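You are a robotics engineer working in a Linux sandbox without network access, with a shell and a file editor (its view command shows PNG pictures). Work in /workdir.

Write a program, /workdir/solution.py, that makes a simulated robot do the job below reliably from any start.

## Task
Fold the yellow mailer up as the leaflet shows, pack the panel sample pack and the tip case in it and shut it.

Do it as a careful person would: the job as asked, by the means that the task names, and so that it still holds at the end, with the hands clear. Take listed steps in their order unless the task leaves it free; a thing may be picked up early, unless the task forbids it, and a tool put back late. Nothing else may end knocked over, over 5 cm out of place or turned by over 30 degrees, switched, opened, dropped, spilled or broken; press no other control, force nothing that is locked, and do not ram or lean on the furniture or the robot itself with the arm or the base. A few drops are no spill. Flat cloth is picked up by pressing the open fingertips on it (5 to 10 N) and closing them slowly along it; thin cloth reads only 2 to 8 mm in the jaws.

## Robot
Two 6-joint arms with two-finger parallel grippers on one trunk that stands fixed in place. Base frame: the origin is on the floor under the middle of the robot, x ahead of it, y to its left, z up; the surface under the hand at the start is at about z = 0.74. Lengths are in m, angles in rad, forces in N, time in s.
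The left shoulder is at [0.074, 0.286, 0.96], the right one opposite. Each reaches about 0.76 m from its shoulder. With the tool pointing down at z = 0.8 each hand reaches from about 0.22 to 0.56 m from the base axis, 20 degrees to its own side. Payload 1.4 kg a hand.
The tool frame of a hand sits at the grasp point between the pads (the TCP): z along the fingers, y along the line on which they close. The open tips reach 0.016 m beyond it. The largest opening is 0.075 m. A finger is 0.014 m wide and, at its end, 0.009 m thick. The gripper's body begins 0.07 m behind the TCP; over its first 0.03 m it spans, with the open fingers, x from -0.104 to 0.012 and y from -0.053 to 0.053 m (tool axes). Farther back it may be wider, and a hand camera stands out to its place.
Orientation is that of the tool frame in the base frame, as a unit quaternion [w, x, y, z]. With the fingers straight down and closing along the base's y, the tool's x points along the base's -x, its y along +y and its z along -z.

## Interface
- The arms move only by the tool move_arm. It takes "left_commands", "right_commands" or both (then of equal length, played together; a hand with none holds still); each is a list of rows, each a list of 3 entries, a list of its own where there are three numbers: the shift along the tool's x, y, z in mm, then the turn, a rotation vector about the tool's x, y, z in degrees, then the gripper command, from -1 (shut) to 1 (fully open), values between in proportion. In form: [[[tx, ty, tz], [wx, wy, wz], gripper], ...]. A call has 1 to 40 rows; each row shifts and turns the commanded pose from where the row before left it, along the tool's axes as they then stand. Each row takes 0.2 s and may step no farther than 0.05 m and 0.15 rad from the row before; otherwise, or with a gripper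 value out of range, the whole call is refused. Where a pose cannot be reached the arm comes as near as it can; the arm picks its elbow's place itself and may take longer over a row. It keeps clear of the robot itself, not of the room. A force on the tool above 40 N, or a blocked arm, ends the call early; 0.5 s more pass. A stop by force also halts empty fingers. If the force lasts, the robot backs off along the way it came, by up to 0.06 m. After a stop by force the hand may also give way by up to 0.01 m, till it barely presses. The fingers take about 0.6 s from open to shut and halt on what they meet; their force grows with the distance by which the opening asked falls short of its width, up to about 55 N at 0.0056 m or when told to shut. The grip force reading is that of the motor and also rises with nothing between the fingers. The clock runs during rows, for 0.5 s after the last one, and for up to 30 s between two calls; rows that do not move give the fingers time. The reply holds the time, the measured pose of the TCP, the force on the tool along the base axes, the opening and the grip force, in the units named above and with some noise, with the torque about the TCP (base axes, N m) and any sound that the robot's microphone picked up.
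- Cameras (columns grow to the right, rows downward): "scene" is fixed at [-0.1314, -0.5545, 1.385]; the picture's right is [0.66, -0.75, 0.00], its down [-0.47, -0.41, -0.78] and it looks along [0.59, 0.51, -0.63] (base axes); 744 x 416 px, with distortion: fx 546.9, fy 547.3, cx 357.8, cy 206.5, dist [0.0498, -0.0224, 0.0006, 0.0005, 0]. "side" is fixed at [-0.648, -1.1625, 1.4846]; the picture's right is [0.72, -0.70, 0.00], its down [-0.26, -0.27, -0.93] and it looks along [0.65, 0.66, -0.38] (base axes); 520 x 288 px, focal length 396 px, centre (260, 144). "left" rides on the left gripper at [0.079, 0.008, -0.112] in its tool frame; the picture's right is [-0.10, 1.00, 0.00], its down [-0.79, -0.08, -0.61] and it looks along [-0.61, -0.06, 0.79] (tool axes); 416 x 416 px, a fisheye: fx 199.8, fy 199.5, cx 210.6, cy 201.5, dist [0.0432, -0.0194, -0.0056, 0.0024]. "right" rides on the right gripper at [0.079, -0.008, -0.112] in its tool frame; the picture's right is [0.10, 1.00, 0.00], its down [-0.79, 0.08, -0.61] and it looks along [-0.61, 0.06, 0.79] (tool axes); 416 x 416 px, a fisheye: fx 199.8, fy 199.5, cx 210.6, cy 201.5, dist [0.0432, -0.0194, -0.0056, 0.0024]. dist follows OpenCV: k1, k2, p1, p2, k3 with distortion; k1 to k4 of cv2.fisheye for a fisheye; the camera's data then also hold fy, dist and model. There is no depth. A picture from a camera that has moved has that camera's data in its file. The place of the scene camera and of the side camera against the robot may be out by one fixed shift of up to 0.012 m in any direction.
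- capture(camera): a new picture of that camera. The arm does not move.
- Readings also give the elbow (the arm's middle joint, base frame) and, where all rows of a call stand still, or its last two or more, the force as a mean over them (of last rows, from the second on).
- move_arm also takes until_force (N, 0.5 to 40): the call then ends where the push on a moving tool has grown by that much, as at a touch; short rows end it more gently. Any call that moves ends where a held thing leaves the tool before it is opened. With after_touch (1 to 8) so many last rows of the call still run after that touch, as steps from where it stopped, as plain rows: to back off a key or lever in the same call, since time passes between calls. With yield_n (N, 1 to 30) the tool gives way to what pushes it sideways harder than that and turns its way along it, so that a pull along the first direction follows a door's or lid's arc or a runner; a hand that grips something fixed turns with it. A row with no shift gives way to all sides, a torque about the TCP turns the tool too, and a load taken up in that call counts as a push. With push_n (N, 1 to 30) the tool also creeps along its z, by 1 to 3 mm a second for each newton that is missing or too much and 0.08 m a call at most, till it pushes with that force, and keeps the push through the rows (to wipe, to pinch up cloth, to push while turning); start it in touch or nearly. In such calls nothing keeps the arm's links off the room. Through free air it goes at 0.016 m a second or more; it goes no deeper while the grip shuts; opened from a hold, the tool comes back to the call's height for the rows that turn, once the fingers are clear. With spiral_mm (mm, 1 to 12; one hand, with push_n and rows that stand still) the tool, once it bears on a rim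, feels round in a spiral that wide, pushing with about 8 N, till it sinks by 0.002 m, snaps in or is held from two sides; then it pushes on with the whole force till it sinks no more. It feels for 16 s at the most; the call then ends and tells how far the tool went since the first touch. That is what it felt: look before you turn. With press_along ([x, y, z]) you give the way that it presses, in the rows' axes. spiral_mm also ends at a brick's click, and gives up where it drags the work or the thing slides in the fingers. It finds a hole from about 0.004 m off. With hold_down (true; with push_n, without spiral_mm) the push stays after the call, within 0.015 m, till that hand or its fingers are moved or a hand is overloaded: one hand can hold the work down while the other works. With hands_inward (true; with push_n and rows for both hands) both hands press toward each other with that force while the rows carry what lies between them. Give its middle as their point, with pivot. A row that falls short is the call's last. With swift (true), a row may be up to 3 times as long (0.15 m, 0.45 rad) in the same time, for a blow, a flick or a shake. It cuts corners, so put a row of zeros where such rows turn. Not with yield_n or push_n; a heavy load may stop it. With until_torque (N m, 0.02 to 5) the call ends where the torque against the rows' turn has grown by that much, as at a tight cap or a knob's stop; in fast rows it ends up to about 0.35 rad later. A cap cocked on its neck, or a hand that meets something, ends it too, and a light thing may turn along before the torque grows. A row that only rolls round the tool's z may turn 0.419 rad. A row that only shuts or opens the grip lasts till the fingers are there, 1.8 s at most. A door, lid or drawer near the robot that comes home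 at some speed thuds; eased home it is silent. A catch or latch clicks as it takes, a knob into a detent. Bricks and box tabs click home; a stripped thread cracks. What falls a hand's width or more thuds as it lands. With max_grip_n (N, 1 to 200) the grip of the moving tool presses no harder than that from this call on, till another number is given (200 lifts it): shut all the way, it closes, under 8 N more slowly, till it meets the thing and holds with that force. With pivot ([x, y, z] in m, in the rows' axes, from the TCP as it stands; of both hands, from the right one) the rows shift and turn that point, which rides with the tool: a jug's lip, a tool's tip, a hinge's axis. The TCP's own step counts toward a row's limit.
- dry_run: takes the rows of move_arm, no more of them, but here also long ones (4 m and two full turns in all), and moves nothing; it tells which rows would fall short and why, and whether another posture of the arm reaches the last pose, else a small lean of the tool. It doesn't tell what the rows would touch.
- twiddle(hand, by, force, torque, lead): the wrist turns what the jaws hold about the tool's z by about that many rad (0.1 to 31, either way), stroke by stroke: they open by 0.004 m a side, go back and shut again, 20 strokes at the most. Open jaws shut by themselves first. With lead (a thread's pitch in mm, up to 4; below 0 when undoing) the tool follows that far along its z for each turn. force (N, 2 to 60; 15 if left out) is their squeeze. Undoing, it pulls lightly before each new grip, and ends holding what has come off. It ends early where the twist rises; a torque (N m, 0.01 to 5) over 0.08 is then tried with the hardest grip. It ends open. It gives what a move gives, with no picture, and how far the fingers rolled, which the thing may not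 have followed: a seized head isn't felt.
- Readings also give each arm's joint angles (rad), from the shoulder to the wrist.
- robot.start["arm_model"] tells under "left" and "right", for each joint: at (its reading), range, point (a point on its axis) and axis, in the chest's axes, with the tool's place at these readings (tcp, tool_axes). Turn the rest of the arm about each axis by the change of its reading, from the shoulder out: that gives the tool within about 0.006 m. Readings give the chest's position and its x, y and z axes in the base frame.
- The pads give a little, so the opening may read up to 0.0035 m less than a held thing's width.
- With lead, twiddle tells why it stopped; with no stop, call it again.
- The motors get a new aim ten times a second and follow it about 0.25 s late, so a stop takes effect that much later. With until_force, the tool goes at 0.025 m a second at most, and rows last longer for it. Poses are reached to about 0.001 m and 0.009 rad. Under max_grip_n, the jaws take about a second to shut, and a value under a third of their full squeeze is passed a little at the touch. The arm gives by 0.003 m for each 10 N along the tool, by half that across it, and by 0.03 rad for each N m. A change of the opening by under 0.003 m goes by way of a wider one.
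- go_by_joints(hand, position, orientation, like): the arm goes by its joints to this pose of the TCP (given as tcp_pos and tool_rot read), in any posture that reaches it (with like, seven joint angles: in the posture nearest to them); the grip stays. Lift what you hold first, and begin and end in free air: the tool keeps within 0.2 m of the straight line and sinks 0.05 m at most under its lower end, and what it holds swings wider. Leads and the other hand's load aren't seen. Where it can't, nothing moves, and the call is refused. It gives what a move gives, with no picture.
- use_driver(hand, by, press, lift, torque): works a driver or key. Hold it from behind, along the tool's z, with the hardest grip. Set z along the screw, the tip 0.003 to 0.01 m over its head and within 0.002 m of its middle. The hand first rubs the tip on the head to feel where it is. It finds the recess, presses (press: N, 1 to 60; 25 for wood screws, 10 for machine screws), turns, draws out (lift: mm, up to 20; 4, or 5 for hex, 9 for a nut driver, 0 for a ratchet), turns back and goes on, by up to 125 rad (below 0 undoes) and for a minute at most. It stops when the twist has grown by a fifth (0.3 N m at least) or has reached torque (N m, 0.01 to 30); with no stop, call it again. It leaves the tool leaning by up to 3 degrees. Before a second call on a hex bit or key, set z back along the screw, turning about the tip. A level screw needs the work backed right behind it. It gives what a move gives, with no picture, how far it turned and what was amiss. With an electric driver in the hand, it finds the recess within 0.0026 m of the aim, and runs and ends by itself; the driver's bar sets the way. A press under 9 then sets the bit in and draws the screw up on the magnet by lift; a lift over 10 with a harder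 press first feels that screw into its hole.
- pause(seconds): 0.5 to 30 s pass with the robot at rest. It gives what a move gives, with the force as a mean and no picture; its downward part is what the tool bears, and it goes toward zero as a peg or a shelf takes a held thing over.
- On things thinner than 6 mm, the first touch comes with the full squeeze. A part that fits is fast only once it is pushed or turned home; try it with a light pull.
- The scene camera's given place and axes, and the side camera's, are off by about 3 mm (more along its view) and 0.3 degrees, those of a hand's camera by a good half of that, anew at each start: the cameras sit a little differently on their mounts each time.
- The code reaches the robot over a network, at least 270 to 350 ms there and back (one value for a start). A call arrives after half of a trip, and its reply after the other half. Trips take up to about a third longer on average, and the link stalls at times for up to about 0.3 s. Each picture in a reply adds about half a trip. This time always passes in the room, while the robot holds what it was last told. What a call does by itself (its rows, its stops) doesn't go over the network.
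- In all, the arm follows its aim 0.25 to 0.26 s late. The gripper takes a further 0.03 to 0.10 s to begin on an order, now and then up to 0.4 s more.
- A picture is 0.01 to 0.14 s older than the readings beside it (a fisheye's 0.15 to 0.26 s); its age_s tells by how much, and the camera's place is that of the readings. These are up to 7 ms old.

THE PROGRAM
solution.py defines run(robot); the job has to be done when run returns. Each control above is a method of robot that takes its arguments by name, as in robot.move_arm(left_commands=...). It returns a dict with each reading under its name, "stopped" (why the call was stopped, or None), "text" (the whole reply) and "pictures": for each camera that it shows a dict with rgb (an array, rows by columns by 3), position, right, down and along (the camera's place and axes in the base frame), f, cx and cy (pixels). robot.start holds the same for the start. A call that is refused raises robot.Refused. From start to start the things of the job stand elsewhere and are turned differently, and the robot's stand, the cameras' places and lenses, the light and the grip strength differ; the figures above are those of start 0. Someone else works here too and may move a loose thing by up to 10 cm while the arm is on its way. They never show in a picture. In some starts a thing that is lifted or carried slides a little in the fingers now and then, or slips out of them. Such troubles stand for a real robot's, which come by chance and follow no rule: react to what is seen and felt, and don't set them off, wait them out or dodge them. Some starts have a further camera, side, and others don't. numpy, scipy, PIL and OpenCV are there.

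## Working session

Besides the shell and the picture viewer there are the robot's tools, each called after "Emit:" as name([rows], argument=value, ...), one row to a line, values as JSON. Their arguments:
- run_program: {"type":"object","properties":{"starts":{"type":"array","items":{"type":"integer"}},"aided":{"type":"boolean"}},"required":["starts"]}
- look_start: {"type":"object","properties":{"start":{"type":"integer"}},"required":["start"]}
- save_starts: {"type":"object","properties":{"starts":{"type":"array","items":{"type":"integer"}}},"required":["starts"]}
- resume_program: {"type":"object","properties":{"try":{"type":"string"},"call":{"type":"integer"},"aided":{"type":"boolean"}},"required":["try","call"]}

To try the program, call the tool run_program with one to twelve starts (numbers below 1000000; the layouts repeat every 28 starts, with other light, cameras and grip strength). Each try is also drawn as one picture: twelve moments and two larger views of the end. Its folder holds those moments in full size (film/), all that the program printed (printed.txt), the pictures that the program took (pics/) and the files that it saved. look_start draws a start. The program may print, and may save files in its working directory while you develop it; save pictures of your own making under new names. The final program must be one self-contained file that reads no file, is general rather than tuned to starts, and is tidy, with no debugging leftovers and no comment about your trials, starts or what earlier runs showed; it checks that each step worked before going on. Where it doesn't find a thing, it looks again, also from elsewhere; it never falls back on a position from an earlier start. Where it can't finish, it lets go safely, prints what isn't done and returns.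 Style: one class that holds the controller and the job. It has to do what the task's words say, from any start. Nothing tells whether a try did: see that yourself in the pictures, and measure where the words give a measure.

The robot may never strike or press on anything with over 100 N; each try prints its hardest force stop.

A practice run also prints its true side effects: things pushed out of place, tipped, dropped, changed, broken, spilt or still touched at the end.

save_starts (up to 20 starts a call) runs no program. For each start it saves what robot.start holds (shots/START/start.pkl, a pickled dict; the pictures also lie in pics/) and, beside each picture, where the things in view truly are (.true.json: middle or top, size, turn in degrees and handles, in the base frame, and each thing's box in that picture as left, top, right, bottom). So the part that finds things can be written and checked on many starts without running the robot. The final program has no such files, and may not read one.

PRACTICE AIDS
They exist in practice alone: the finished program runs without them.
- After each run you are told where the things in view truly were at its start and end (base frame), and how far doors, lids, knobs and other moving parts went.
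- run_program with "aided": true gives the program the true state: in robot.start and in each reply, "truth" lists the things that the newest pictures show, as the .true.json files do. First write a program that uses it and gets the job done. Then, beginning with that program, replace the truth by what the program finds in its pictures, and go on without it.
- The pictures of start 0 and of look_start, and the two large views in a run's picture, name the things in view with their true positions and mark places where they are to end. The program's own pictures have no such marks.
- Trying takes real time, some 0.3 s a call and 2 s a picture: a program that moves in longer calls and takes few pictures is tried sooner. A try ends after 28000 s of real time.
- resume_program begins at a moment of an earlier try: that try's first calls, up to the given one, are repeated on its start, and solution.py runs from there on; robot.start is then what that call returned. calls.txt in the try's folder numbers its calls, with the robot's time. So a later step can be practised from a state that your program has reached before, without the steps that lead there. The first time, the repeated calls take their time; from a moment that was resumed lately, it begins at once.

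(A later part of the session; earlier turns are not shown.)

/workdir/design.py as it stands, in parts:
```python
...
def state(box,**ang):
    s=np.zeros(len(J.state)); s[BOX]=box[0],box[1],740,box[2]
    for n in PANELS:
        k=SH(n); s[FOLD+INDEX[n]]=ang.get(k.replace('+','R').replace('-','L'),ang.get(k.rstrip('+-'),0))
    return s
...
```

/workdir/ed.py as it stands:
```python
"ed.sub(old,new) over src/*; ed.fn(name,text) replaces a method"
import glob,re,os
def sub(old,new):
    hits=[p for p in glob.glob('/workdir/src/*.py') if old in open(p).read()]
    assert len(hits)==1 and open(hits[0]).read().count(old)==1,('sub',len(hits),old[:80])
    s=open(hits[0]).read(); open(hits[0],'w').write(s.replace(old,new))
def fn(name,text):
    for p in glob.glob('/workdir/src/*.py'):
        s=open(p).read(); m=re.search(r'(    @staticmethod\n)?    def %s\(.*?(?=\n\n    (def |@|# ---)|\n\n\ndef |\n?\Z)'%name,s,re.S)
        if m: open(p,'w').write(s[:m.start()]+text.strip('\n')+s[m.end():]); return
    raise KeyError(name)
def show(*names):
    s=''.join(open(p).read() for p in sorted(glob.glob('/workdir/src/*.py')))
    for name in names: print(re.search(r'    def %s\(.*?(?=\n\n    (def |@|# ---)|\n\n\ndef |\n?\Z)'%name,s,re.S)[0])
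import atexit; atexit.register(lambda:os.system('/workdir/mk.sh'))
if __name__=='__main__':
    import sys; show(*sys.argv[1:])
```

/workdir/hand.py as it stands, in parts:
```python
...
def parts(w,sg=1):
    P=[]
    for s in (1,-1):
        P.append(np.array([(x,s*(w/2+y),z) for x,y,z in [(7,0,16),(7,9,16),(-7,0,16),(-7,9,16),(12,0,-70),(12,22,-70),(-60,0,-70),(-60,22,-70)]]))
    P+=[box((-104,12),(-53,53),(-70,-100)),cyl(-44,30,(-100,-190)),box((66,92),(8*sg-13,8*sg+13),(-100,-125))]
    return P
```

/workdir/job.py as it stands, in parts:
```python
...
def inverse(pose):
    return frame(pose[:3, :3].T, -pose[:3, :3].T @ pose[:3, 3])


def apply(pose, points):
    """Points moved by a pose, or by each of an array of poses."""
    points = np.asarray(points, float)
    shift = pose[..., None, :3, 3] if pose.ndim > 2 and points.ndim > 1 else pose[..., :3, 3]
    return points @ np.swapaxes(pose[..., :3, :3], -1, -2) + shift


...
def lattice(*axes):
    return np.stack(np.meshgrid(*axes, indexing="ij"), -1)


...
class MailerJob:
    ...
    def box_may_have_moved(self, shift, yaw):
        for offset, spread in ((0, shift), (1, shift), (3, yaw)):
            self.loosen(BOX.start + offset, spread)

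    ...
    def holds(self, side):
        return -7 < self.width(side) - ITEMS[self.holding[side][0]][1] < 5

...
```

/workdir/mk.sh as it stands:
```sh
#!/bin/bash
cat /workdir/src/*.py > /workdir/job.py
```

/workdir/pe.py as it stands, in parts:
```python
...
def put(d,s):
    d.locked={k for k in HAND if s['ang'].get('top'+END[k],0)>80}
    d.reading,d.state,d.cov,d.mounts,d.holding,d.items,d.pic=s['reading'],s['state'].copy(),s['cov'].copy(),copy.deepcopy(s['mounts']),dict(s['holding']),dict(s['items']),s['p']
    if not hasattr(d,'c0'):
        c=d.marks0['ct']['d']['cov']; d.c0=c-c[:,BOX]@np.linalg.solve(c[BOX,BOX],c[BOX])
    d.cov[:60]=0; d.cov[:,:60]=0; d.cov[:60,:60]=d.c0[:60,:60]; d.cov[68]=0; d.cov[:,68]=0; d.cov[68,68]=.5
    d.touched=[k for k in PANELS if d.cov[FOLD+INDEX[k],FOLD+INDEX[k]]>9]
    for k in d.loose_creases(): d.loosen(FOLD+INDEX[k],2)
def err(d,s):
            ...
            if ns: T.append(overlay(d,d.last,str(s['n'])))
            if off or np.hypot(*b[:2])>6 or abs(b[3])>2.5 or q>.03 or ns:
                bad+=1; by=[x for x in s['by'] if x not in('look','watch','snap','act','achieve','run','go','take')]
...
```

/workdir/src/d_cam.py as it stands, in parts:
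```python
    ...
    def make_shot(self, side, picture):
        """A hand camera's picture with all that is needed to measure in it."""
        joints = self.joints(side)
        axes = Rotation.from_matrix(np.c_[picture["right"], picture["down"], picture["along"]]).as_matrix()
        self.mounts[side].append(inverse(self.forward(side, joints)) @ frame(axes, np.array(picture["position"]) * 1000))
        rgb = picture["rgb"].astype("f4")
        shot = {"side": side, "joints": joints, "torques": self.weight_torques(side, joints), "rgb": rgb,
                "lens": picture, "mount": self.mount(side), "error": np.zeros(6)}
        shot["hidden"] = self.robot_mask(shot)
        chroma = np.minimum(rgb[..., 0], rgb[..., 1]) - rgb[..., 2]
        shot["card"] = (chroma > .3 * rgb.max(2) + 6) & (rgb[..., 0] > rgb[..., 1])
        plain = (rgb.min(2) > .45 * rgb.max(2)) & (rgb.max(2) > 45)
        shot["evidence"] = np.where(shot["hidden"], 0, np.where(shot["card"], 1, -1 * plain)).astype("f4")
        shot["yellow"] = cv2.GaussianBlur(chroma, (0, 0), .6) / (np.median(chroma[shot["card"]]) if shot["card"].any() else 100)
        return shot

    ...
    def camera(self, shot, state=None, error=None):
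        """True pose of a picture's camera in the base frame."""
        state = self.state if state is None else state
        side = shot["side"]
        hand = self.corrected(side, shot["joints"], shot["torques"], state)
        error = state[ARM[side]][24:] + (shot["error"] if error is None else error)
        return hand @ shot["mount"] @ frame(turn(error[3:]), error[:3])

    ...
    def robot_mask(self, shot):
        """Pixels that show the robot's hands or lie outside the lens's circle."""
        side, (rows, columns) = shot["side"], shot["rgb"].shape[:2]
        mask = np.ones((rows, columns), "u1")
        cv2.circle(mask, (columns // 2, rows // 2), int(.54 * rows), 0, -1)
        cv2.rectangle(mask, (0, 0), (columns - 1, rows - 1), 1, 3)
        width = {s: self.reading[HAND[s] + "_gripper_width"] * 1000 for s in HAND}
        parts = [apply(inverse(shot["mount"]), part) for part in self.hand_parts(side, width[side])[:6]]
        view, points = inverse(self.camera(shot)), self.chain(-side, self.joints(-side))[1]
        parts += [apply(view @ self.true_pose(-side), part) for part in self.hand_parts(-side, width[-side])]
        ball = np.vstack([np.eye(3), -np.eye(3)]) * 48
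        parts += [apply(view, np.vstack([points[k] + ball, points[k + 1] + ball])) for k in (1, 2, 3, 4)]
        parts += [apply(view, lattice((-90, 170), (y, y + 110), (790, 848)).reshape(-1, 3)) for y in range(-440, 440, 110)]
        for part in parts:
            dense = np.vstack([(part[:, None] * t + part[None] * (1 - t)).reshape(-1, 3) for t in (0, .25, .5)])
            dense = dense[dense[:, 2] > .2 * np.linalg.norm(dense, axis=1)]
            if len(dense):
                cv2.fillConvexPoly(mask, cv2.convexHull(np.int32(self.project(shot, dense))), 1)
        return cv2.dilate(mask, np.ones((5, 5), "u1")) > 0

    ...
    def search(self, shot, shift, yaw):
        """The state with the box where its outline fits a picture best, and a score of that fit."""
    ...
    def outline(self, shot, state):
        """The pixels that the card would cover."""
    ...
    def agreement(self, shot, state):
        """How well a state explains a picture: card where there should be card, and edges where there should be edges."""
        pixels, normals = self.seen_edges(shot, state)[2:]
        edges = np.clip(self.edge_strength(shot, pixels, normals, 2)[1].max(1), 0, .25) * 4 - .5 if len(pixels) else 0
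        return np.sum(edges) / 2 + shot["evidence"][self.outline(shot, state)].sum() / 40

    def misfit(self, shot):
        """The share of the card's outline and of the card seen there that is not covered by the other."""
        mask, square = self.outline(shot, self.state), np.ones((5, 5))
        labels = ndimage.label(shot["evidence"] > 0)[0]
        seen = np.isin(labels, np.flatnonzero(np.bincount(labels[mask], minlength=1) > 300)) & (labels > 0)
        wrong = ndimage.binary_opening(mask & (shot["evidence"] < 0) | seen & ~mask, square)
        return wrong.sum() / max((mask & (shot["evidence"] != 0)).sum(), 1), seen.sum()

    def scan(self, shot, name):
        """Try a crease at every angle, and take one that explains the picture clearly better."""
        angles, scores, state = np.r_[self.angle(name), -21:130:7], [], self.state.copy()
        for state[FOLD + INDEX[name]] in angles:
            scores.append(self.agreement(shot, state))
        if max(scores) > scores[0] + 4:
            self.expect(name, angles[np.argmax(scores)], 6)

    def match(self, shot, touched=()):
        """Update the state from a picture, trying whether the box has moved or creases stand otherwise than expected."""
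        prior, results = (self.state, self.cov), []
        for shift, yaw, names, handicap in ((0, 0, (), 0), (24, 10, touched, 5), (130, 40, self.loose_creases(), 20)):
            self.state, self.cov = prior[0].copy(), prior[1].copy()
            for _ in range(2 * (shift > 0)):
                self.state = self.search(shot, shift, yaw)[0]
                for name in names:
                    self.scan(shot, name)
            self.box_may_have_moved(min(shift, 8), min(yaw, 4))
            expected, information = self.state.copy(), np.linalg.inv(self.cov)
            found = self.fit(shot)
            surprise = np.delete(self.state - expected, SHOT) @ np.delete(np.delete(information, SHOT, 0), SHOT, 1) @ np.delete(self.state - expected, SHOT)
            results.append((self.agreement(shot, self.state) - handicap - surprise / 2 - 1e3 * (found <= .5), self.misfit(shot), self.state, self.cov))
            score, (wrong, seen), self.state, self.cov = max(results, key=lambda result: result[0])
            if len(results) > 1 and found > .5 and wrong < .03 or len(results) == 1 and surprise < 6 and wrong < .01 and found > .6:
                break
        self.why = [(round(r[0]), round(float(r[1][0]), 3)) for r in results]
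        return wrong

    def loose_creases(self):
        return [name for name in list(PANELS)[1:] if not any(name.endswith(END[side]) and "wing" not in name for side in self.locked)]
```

View /workdir/v/a.png

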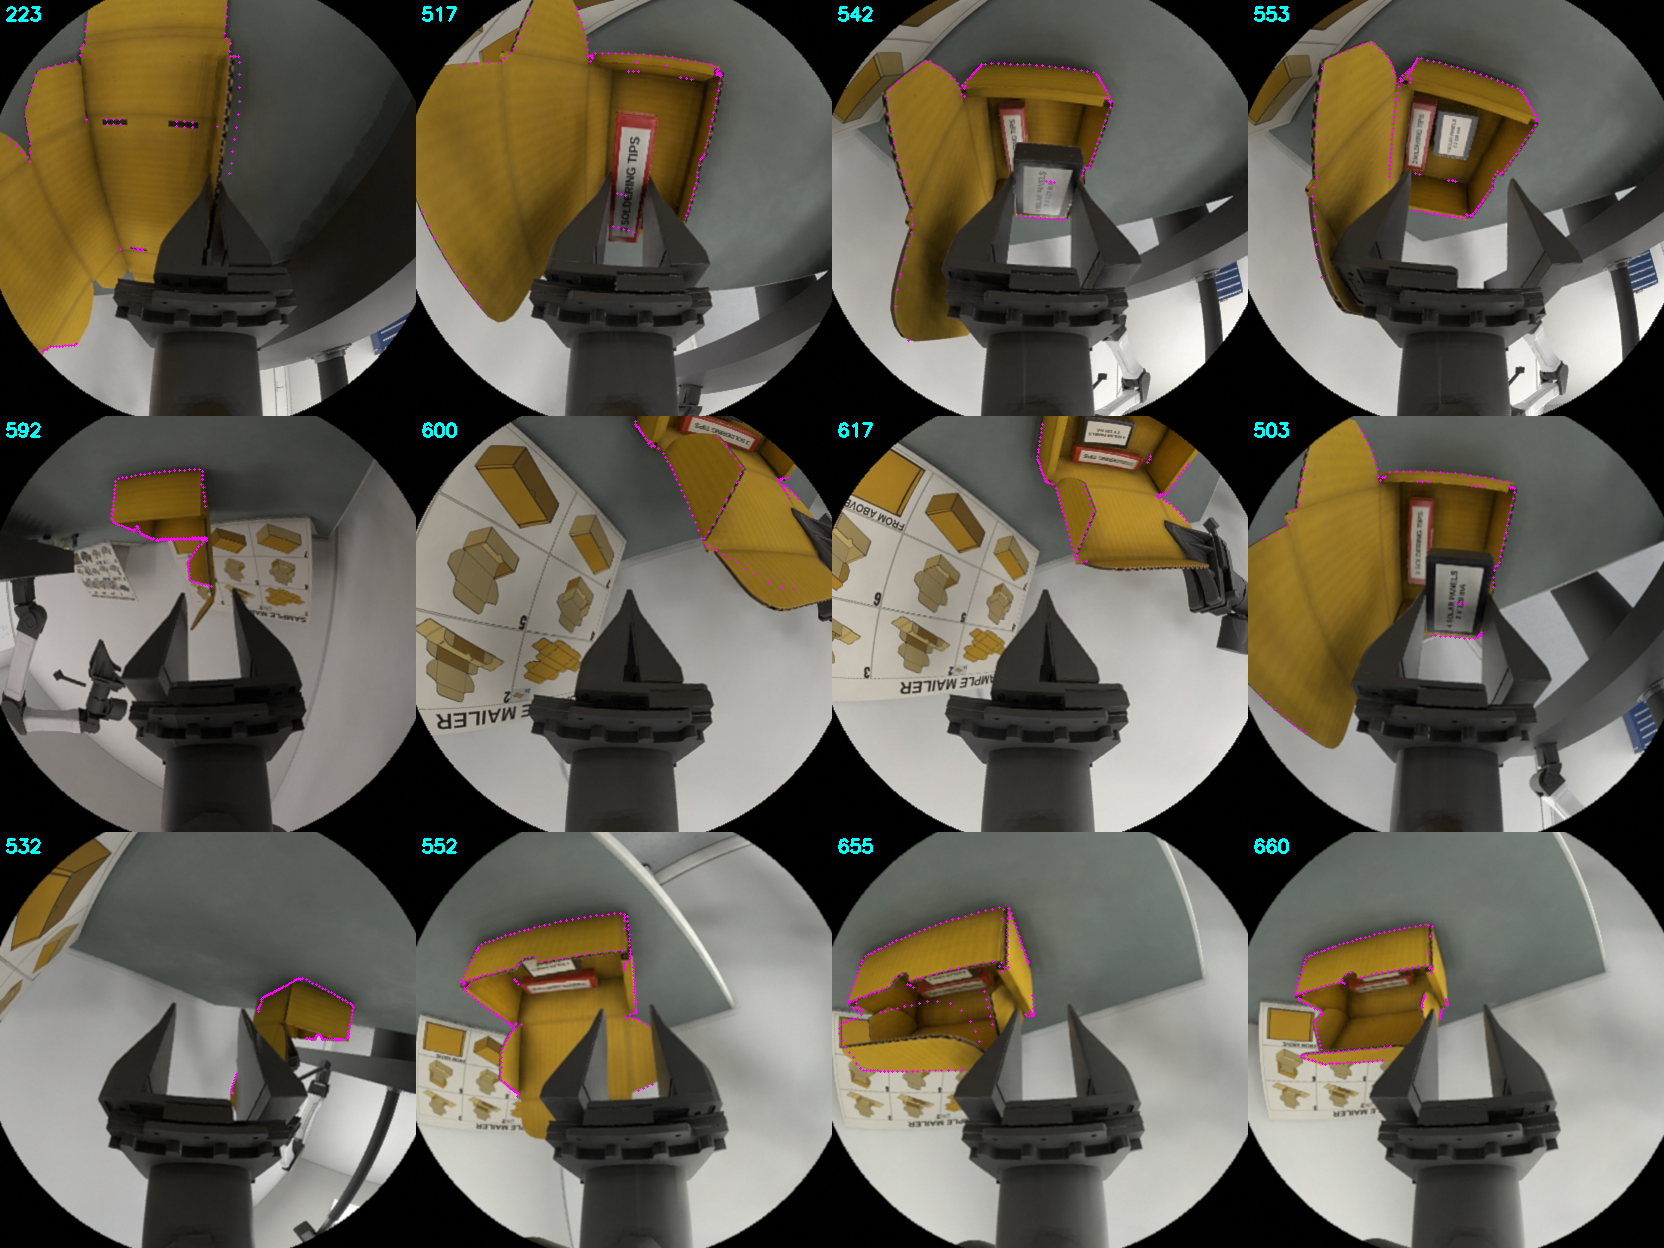

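```bash
cd /workdir && export MALLOC_TRIM_THRESHOLD_=1000000000 MALLOC_MMAP_THRESHOLD_=1000000000 OPENBLAS_NUM_THREADS=1; python3 - <<'E'
from ed import *
fn('match','''
    def match(self, shot, touched=()):
        """Update the state from a picture, also where the box has moved or creases stand otherwise than expected.

        Gives the share of the card's outline that stays unexplained.
        """
        prior, results, loose = (self.state, self.cov), [], self.loose_creases()
        for shift, yaw, names, handicap in ((0, 0, (), 0), (0, 0, touched, 3), (24, 10, touched, 8), (0, 0, loose, 12), (130, 40, loose, 25)):
            self.state, self.cov = prior[0].copy(), prior[1].copy()
            for _ in range(1 + (shift > 0)):
                self.state = self.search(shot, shift, yaw)[0] if shift else self.state
                for name in names:
                    self.scan(shot, name)
            if results and (self.state == prior[0]).all():
                continue
            self.box_may_have_moved(min(shift, 8), min(yaw, 4))
            start, information = self.state.copy(), np.linalg.inv(self.cov)
            found = self.fit(shot)
            change = self.state - start
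            change[SHOT] = 0
            surprise = change @ information @ change
            score = self.agreement(shot, self.state) - handicap - surprise / 2 - 60 * (found <= .5)
            results.append((score, self.misfit(shot), surprise < 12 and found > .55, self.state, self.cov))
            _, wrong, sound, self.state, self.cov = max(results, key=lambda result: result[0])
            if (handicap or not touched) and wrong < (.02 if sound else .04 * (shift > 0)):
                break
        self.why = [(round(r[0]), round(float(r[1]), 3)) for r in results]
        return wrong
''')
sub('''            if results and (self.state == prior[0]).all():
                continue
''','''            if results and (self.state == prior[0]).all():
                if wrong < .02 and sound:
                    break
                continue
''')
fn('misfit','''
    def misfit(self, shot):
        """How much of the card's outline, and of the card seen there, is not covered by the other."""
        mask = self.outline(shot, self.state)
        labels = ndimage.label(ndimage.binary_opening(shot["evidence"] > 0, np.ones((3, 3))))[0]
        shares = np.bincount(labels[mask], minlength=labels.max() + 1) / np.bincount(labels.ravel())
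        seen = (shares > .3)[labels] & (labels > 0)
        wrong = ndimage.binary_opening(mask & (shot["evidence"] < 0) | seen & ~mask, np.ones((5, 5)))
        return wrong.sum() / ((mask & (shot["evidence"] != 0)).sum() + 2000)
''')
fn('loose_creases','''
    def loose_creases(self):
        """The creases that no finished side wall holds."""
        held = [name + END[side] for side in self.locked for name in ("front ear", "back ear", "outer", "top", "inner")]
        return [name for name in list(PANELS)[1:] if name not in held + ["front", "back"] * len(self.locked)]
''')
sub('''        plain = (rgb.min(2) > .45 * rgb.max(2)) & (rgb.max(2) > 45)
''','''        plain = ~ndimage.binary_fill_holes((rgb.min(2) < .45 * rgb.max(2)) | (rgb.max(2) < 45) & ~shot["hidden"] | shot["card"])
''')
sub('''        view, points = inverse(self.camera(shot)), self.chain''','''        if self.holding.get(side, (None,))[0] in ITEMS:
            size = np.array(ITEMS[self.holding[side][0]]) + (6, 6, 16)
            parts.append(apply(inverse(shot["mount"]), lattice(*[(-.5, .5)] * 3).reshape(-1, 3) * size + (0, 0, 12)))
        view, points = inverse(self.camera(shot)), self.chain''')
s=open('pe.py').read(); s=s.replace("or q>.03","or q>.08"); open('pe.py','w').write(s)
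E
(python3 pe.py 083_start12 082_start0 > /tmp/a.txt & python3 pe.py 083_start24 082_start19 > /tmp/b.txt; wait; cat /tmp/a.txt /tmp/b.txt)
```

```text
223 placed [(1190, 0.029), (1231, 0.0)] box -2,5,-1 (2,4,-1)  lid 6(7)
283 push_ear [(841, 0.009), (840, 0.009)] box 0,-0,-1 (2,-5,-1)  be- -9(-9)
338 push_ear [(845, 0.005), (842, 0.005)] box -0,-1,-0 (-2,-3,0)  be+ -12(-12)
553 pack [(491, 0.128), (500, 0.126), (528, 0.069), (563, 0.044)] box -3,-2,0 (-6,-13,-13) tilt3 lid 8(-5) w+ 11(0) tuck 18(41)
592 approach [(178, 0.091), (170, 0.091), (153, 0.092)] box -0,0,-0 (0,0,0) 
600 approach [(355, 0.075), (226, 0.175), (348, 0.056), (240, 0.104)] box -1,2,-1 (-0,2,0)  tuck -15(-15)
621 let_go [(209, 0.017)] box -0,3,0 (2,5,-3)  tuck -7(-7)
679 shut_lid [(519, 0.0), (517, 0.0)] box -1,2,0 (-2,9,0)  lid 6(11) tuck -13(-13)
083_start12 8 of 78 cpu 1.3
143 lever_front [(1038, 0.0)] box 0,0,0 (0,0,0)  F 9(9)
199 placed [(1147, 0.002), (1141, 0.002)] box -2,-2,0 (-2,-3,-0) tilt14 B 12(4) F -12(-8)
204 let_go [(1076, 0.0)] box -1,9,1 (-1,9,1)  F -11(-11)
217 grip_front [(1146, 0.005), (1140, 0.004)] box -1,8,0 (1,17,-1) 
275 push_ear [(848, 0.006), (847, 0.006)] box 0,1,-0 (0,-1,0)  be- -10(-10)
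405 roll_side [(604, 0.0)] box -2,2,-4 (-2,2,-4) 
414 seat_side [(652, 0.0)] box -2,-2,-1 (-0,1,-1)  t+ -20(-20) i+ 19(19)
425 let_go [(758, 0.0)] box -1,1,-0 (-0,1,0)  be- -6(-6)
499 pack [(723, 0.001)] box -1,1,-0 (1,7,1)  t+ 10(10) i+ -10(-10)
601 fold_tuck [(306, 0.073), (316, 0.06), (299, 0.073), (298, 0.059), (282, 0.073)] box -0,-1,-0 (1,0,1)  tuck -51(11)
605 let_go [(201, 0.028), (193, 0.028), (176, 0.028)] box 1,0,1 (0,1,0)  tuck -16(-16)
616 approach [(165, 0.038), (158, 0.039), (141, 0.039)] box -1,1,-0 (-1,0,-1)  w+ -12(-12)
627 fold_wing [(256, 0.013)] box 6,2,-1 (6,2,-1) 
658 shut_lid [(487, 0.0), (484, 0.0)] box 0,2,0 (-1,6,0)  lid 7(10) tuck -11(-11)
082_start0 14 of 77 cpu 1.3
264 push_ear [(852, 0.002), (851, 0.002)] box 2,-2,0 (2,-5,0)  be- -12(-12)
288 push_ear [(661, 0.009)] box 1,6,-1 (1,6,-1) 
318 push_ear [(881, 0.003), (879, 0.003)] box -1,-1,0 (-0,-3,-1)  be+ -12(-12)
391 roll_side [(626, 0.0)] box 1,1,-3 (1,1,-3)  fe+ -7(-7)
532 approach [(89, 0.0), (98, 0.0)] box 11,-18,2 (0,0,0) 
596 approach [(167, 0.0)] box -1,1,0 (-1,0,0)  w+ -6(-6)
660 let_go [(293, 0.158), (320, 0.16), (307, 0.088), (348, 0.082)] box -0,1,1 (26,16,0) 
083_start24 7 of 75 cpu 1.3
183 placed [(1115, 0.021), (1144, 0.0)] box -2,-1,-0 (-0,-2,-0) tilt13 F -16(-7) B 13(4)
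383 roll_side [(569, 0.0)] box -2,2,-3 (-2,2,-3)  fe+ -5(-5)
393 seat_side [(593, 0.0)] box 1,-1,-0 (1,5,1)  t+ -20(-20) i+ 18(18)
457 let_go [(594, 0.137), (597, 0.133), (656, 0.01), (671, 0.005)] box -1,-0,-0 (2,-12,-6)  fe+ 53(-2) t+ -14(-15) i+ 13(-48) be+ 60(-1)
502 pack [(764, 0.002)] box -1,0,-1 (1,4,1)  t+ -7(-9)
560 fold_wing [(220, 0.0)] box -7,4,1 (-7,4,1)  t+ 8(8)
619 fold_tuck [(352, 0.206), (393, 0.106), (385, 0.105), (380, 0.105), (368, 0.103)] box 0,-4,-0 (1,-9,-1) 
623 let_go [(189, 0.012)] box -0,-0,0 (1,1,-1)  tuck -13(-13)
653 fold_tuck [(404, 0.084), (395, 0.085), (391, 0.084), (371, 0.082)] box -2,1,-0 (1,2,-0)  tuck 27(27)
657 let_go [(193, 0.006)] box -0,-1,0 (2,-1,0)  tuck -21(-21)
684 let_go [(420, 0.03), (412, 0.03), (429, 0.011)] box 1,1,0 (-1,1,0)  fe+ 88(-1) o+ -96(-37) t+ 21(20) i+ 21(21) w+ -15(-15) lid -13(0)
691 approach [(705, 0.027), (702, 0.025)] box -0,-0,-0 (3,1,2)  o+ 10(13) t+ -25(-26) i+ -29(-29)
703 approach [(708, 0.013), (694, 0.022)] box 1,2,2 (-0,4,5)  fe+ -14(-14) o+ -9(-12) i+ 5(7) w+ 11(10)
082_start19 13 of 82 cpu 1.8
```

```bash
cd /workdir && ls && wc -l src/*.py && cat hx.py && cat ed.py mk.sh lg.sh
```

```text
__pycache__
cal.pkl
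cal1.py
cal2.py
cal3.py
cal4.py
cal6.pkl
cal_033_start18.pkl
cal_033_start9.pkl
cam.py
chk.py
d1.py
d2.py
d3.py
d4.py
d5.py
d6.py
d7.py
design.py
dev.py
e1.py
ed.py
flat.py
g3.py
geo.py
guard.py
guard2.py
hand.py
handv.py
hx.py
job.py
last.sh
lay.py
lg.sh
lib0.py
m1.py
m2.py
m3.py
m4.py
m5.py
m6.py
mask1.py
mk.sh
mock.py
mont.py
mv.py
old
old_close.txt
ov.py
pe.py
pics
q.py
r1.py
r2.py
r3.py
runs
shots
solution.py
src
start0
sv.py
t1.py
t2.py
t3.py
t4.py
t5.py
t6.py
t7.py
tmpl.py
tmpl2.py
v
   193 src/a_head.py
   105 src/b_kin.py
    77 src/c_card.py
   258 src/d_cam.py
   171 src/e_move.py
   249 src/e_plan.py
   243 src/f_hold.py
   333 src/f_zfold.py
   193 src/g_pack.py
    61 src/z_tail.py
  1883 total
"dev harness"
import sys,pickle,glob,copy,types,os
sys.path.insert(0,'/workdir')
from job import *
np.set_printoptions(suppress=True,precision=1,linewidth=200)
NAME={'front wall':'front','back wall':'back','lid':'lid','tuck flap':'tuck'}
for s_,e_ in (('left','-'),('right','+')):
    for a_,b_ in {'front ear':'front ear','back ear':'back ear','outer wall':'outer','wall top':'top','inner wall':'inner','lid wing':'wing'}.items(): NAME[s_+' '+a_]=b_+e_
SH=lambda n:n.replace('front ear','fe').replace('back ear','be').replace('front','F').replace('back','B').replace('outer','o').replace('inner','i').replace('top','t').replace('wing','w')
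class Spy:
    def __init__(s,robot,n0=0):
        s.robot=robot; s.start=robot.start; s.Refused=robot.Refused; s.n=n0; s.ang={}; s.things={}; s.fresh=set(); s.see(robot.start)
    def see(s,r):
        if 'truth' not in r: return
        s.fresh=set()
        for t in r['truth']:
            s.things[t['name']]=t
            if 'now' in t and t['name'][14:] in NAME: s.ang[NAME[t['name'][14:]]]=t['now']; s.fresh.add(NAME[t['name'][14:]])
    def __getattr__(s,k):
        f=getattr(s.robot,k)
        def g(**kw):
            r=f(**kw); s.n+=1; s.see(r)
            if k!='dry_run':
                if r.get('stopped') and 'until_force' not in kw: print('  STOP#%d'%s.n,r['stopped'][:110])
                for a,b in r.items():
                    if 'out of reach' in a: print('  SHORT#%d'%s.n,a[:5],'short by' in r['text'],str(b)[-110:])
                for m in re.findall(r'[^\n]*(?:click|thud|crack|sound)[^\n]*',r.get('text','')): print('  #%d'%s.n,m[:90])
            return r
        return g
LOG=open('log.txt','w',buffering=1) if os.path.basename(os.path.dirname(os.getcwd()))=='runs' else sys.stdout
def print(*a): LOG.write(' '.join(map(str,a))+'\n')
import job,builtins,traceback,time
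job.print=lambda *a:(print('!!',*a),builtins.print(str(a[0])[:90]))
class Dev(MailerJob):
    oracle=0; quiet=0
    def __init__(s,robot,run=None,mark=None):
        s.shots=[]; s.marks={}; s.gauge=np.zeros(4)
        if run is None: super().__init__(Spy(robot)); return
        s.marks=pickle.load(open(f'/workdir/runs/{run}/marks.pkl','rb')); m=copy.deepcopy(s.marks[mark]); s.marks={k:v for k,v in s.marks.items() if v['n']<=m['n']}
        s.__dict__.update(m['d']); s.robot=Spy(robot,m['n']); s.robot.ang={**m['ang'],**s.robot.ang}; s.robot.things={**m['things'],**s.robot.things}
        if 't' in robot.start: s.reading=robot.start
        s.build_card_model()
    def core(s): return {k:v for k,v in s.__dict__.items() if k not in ('robot','shots','marks','panel_map','oracle','quiet')}
    def mark(s,name):
        d=s.core(); d['reading']={k:v for k,v in s.reading.items() if k!='pictures'}
        s.marks[name]=copy.deepcopy(dict(d=d,n=s.robot.n,ang=s.robot.ang,things=s.robot.things)); print(f'== {name} call {s.robot.n} t {s.reading["t"]:.0f}'); pickle.dump(s.marks,open('marks.pkl','wb'))
    def save(s): pickle.dump(s.marks,open('marks.pkl','wb')); pickle.dump(s.shots,open('shots.pkl','wb'))
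    def make_shot(s,side,p):
        s.shots.append(dict(side=side,p=p,reading={k:v for k,v in s.reading.items() if k not in('pictures','truth')},state=s.state.copy(),cov=s.cov.copy(),ang=dict(s.robot.ang),fresh=set(s.robot.fresh),things=dict(s.robot.things),n=s.robot.n,arms=s.arms,mounts=copy.deepcopy(s.mounts),holding=dict(s.holding),items=dict(s.items),gauge=s.gauge,by=[f.name for f in traceback.extract_stack()[-7:-2]]))
        return super().make_shot(side,p)
    def truebox(s):
        t=s.robot.things['yellow mailer']; return np.array([t['centre'][0]*1000,t['centre'][1]*1000,740,t['yaw']])
    def tell(s,tag='',side=None,across=0):
        o=f'{tag} #{s.robot.n}'
        if side:
            z=(inverse(s.box())@s.true_pose(side))[:3,2]; f=lambda v:','.join('%.0f'%(x+0.) for x in np.round(v)+0.)
            o+=f" {f(s.where(side,across))} ln{f(np.degrees(np.arctan2(-z[:2],-z[2])))} F{f(s.box()[:3,:3].T@np.array(s.reading[HAND[side]+'_ft_force']))}"
        if 'yellow mailer' in s.robot.things:
            b=s.truebox(); d=b-s.state[BOX]-s.gauge; d[3]=wrap(d[3]); d[:2]=s.box()[:2,:2].T@d[:2]; tl=s.robot.things['yellow mailer']['tilt']
            if np.abs(d[[0,1,3]]).max()>2.5 or tl>1: o+=' dB%.0f,%.0f,%.0f'%tuple(d[[0,1,3]])+(f' tilt{tl}' if tl>1 else '')
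            o+=' '+' '.join(f'{SH(k).replace(" ","")}={v:.0f}' for k,v in s.robot.ang.items() if abs(v-getattr(s,'told',{}).get(k,0))>=2)
            s.told={k:v if abs(v-getattr(s,'told',{}).get(k,0))>=2 else getattr(s,'told',{}).get(k,0) for k,v in s.robot.ang.items()}
        print(o)
    def note(s,tag='',side=None,across=0):
        if side: tag+=' w%.1f g%.0f'%(s.width(side),s.reading[HAND[side]+'_grasp_force'])
        if side and not s.quiet: s.robot.capture(camera='scene')
        s.tell(tag,side,across)
    def look(s,side):
        if not s.oracle: return super().look(side)
        s.snap(side); s.truth(); s.shots[-1].update(ang=dict(s.robot.ang),things=dict(s.robot.things),fresh=s.shots[-1]['fresh']|s.robot.fresh); return 1
    def truth(s):
        "set the estimate from the truth"
        s.robot.capture(camera='scene'); b=s.truebox()-s.gauge; b[3]=s.state[BOX][3]+wrap(b[3]-s.state[BOX][3])
        for i,sp in ((0,.7),(1,.7),(3,.5)): s.loosen(BOX.start+i,sp,b[i])
        for n,a in s.robot.ang.items(): s.expect(n,a,1)
    def explore(s):
        super().explore()
        if 'yellow mailer' in s.robot.things:
            s.robot.capture(camera='scene'); s.gauge=s.truebox()-s.state[BOX]; s.gauge[3]=wrap(s.gauge[3]); print('gauge',s.gauge,'box',s.state[BOX],{k:v[:2,3] for k,v in s.items.items()})
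    def achieve(s,what,done,action,tries=None):
        key=''.join(w[0] for w in what.split() if w!='the')+{'left':'','right':''}.get('','')
        if s.past:
            if key==s.past: s.past=None
            else: return True
        s.mark(key); c=[0]
        def act():
            c[0]+=1
            if c[0]>1: s.mark(key+str(c[0]))
            action(); s.tell(' end')
        ok=super().achieve(what,done,act,s.tries.get(key,s.tries['']))
        s.summary+=f' {key}:{c[0]}'
        return ok and key!=s.until
    def go(s,start=None,until=None,tries=3,**more):
        s.past=start and start.rstrip('0123456789'); s.until=until; s.tries={'':tries,'rfw':6,**more}; s.summary=''
        try: s.run()
        except Exception: builtins.print(traceback.format_exc()[-600:]); print(traceback.format_exc())
        finally: s.mark('end'); s.save(); builtins.print(s.summary)
"ed.sub(old,new) over src/*; ed.fn(name,text) replaces a method"
import glob,re,os
def sub(old,new):
    hits=[p for p in glob.glob('/workdir/src/*.py') if old in open(p).read()]
    assert len(hits)==1 and open(hits[0]).read().count(old)==1,('sub',len(hits),old[:80])
    s=open(hits[0]).read(); open(hits[0],'w').write(s.replace(old,new))
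def fn(name,text):
    for p in glob.glob('/workdir/src/*.py'):
        s=open(p).read(); m=re.search(r'(    @staticmethod\n)?    def %s\(.*?(?=\n\n    (def |@|# ---)|\n\n\ndef |\n?\Z)'%name,s,re.S)
        if m: open(p,'w').write(s[:m.start()]+text.strip('\n')+s[m.end():]); return
    raise KeyError(name)
def show(*names):
    s=''.join(open(p).read() for p in sorted(glob.glob('/workdir/src/*.py')))
    for name in names: print(re.search(r'    def %s\(.*?(?=\n\n    (def |@|# ---)|\n\n\ndef |\n?\Z)'%name,s,re.S)[0])
import atexit; atexit.register(lambda:os.system('/workdir/mk.sh'))
if __name__=='__main__':
    import sys; show(*sys.argv[1:])
#!/bin/bash
cat /workdir/src/*.py > /workdir/job.py
#!/bin/bash
# lg.sh RUNDIR [from [to]] : a run's log
d=/workdir/runs/$1; [ -d $d ] || d=$(ls -d $d* | tail -1); f=$d/log.txt
sed -n "/== ${2:-[a-z]}/,/== ${3:-zzz} /p" $f | grep -v "^!! While\|^!! Not" | sed 's/ dB-\?0,-\?0,-\?0//; s/ (the readings.*//; s/stopped in row/row/; s/the force on the tool passed its limit at/force/; s/; the commanded pose.*//; s/ (1 is at the shoulder)//' | cut -c1-${W:-125}
```

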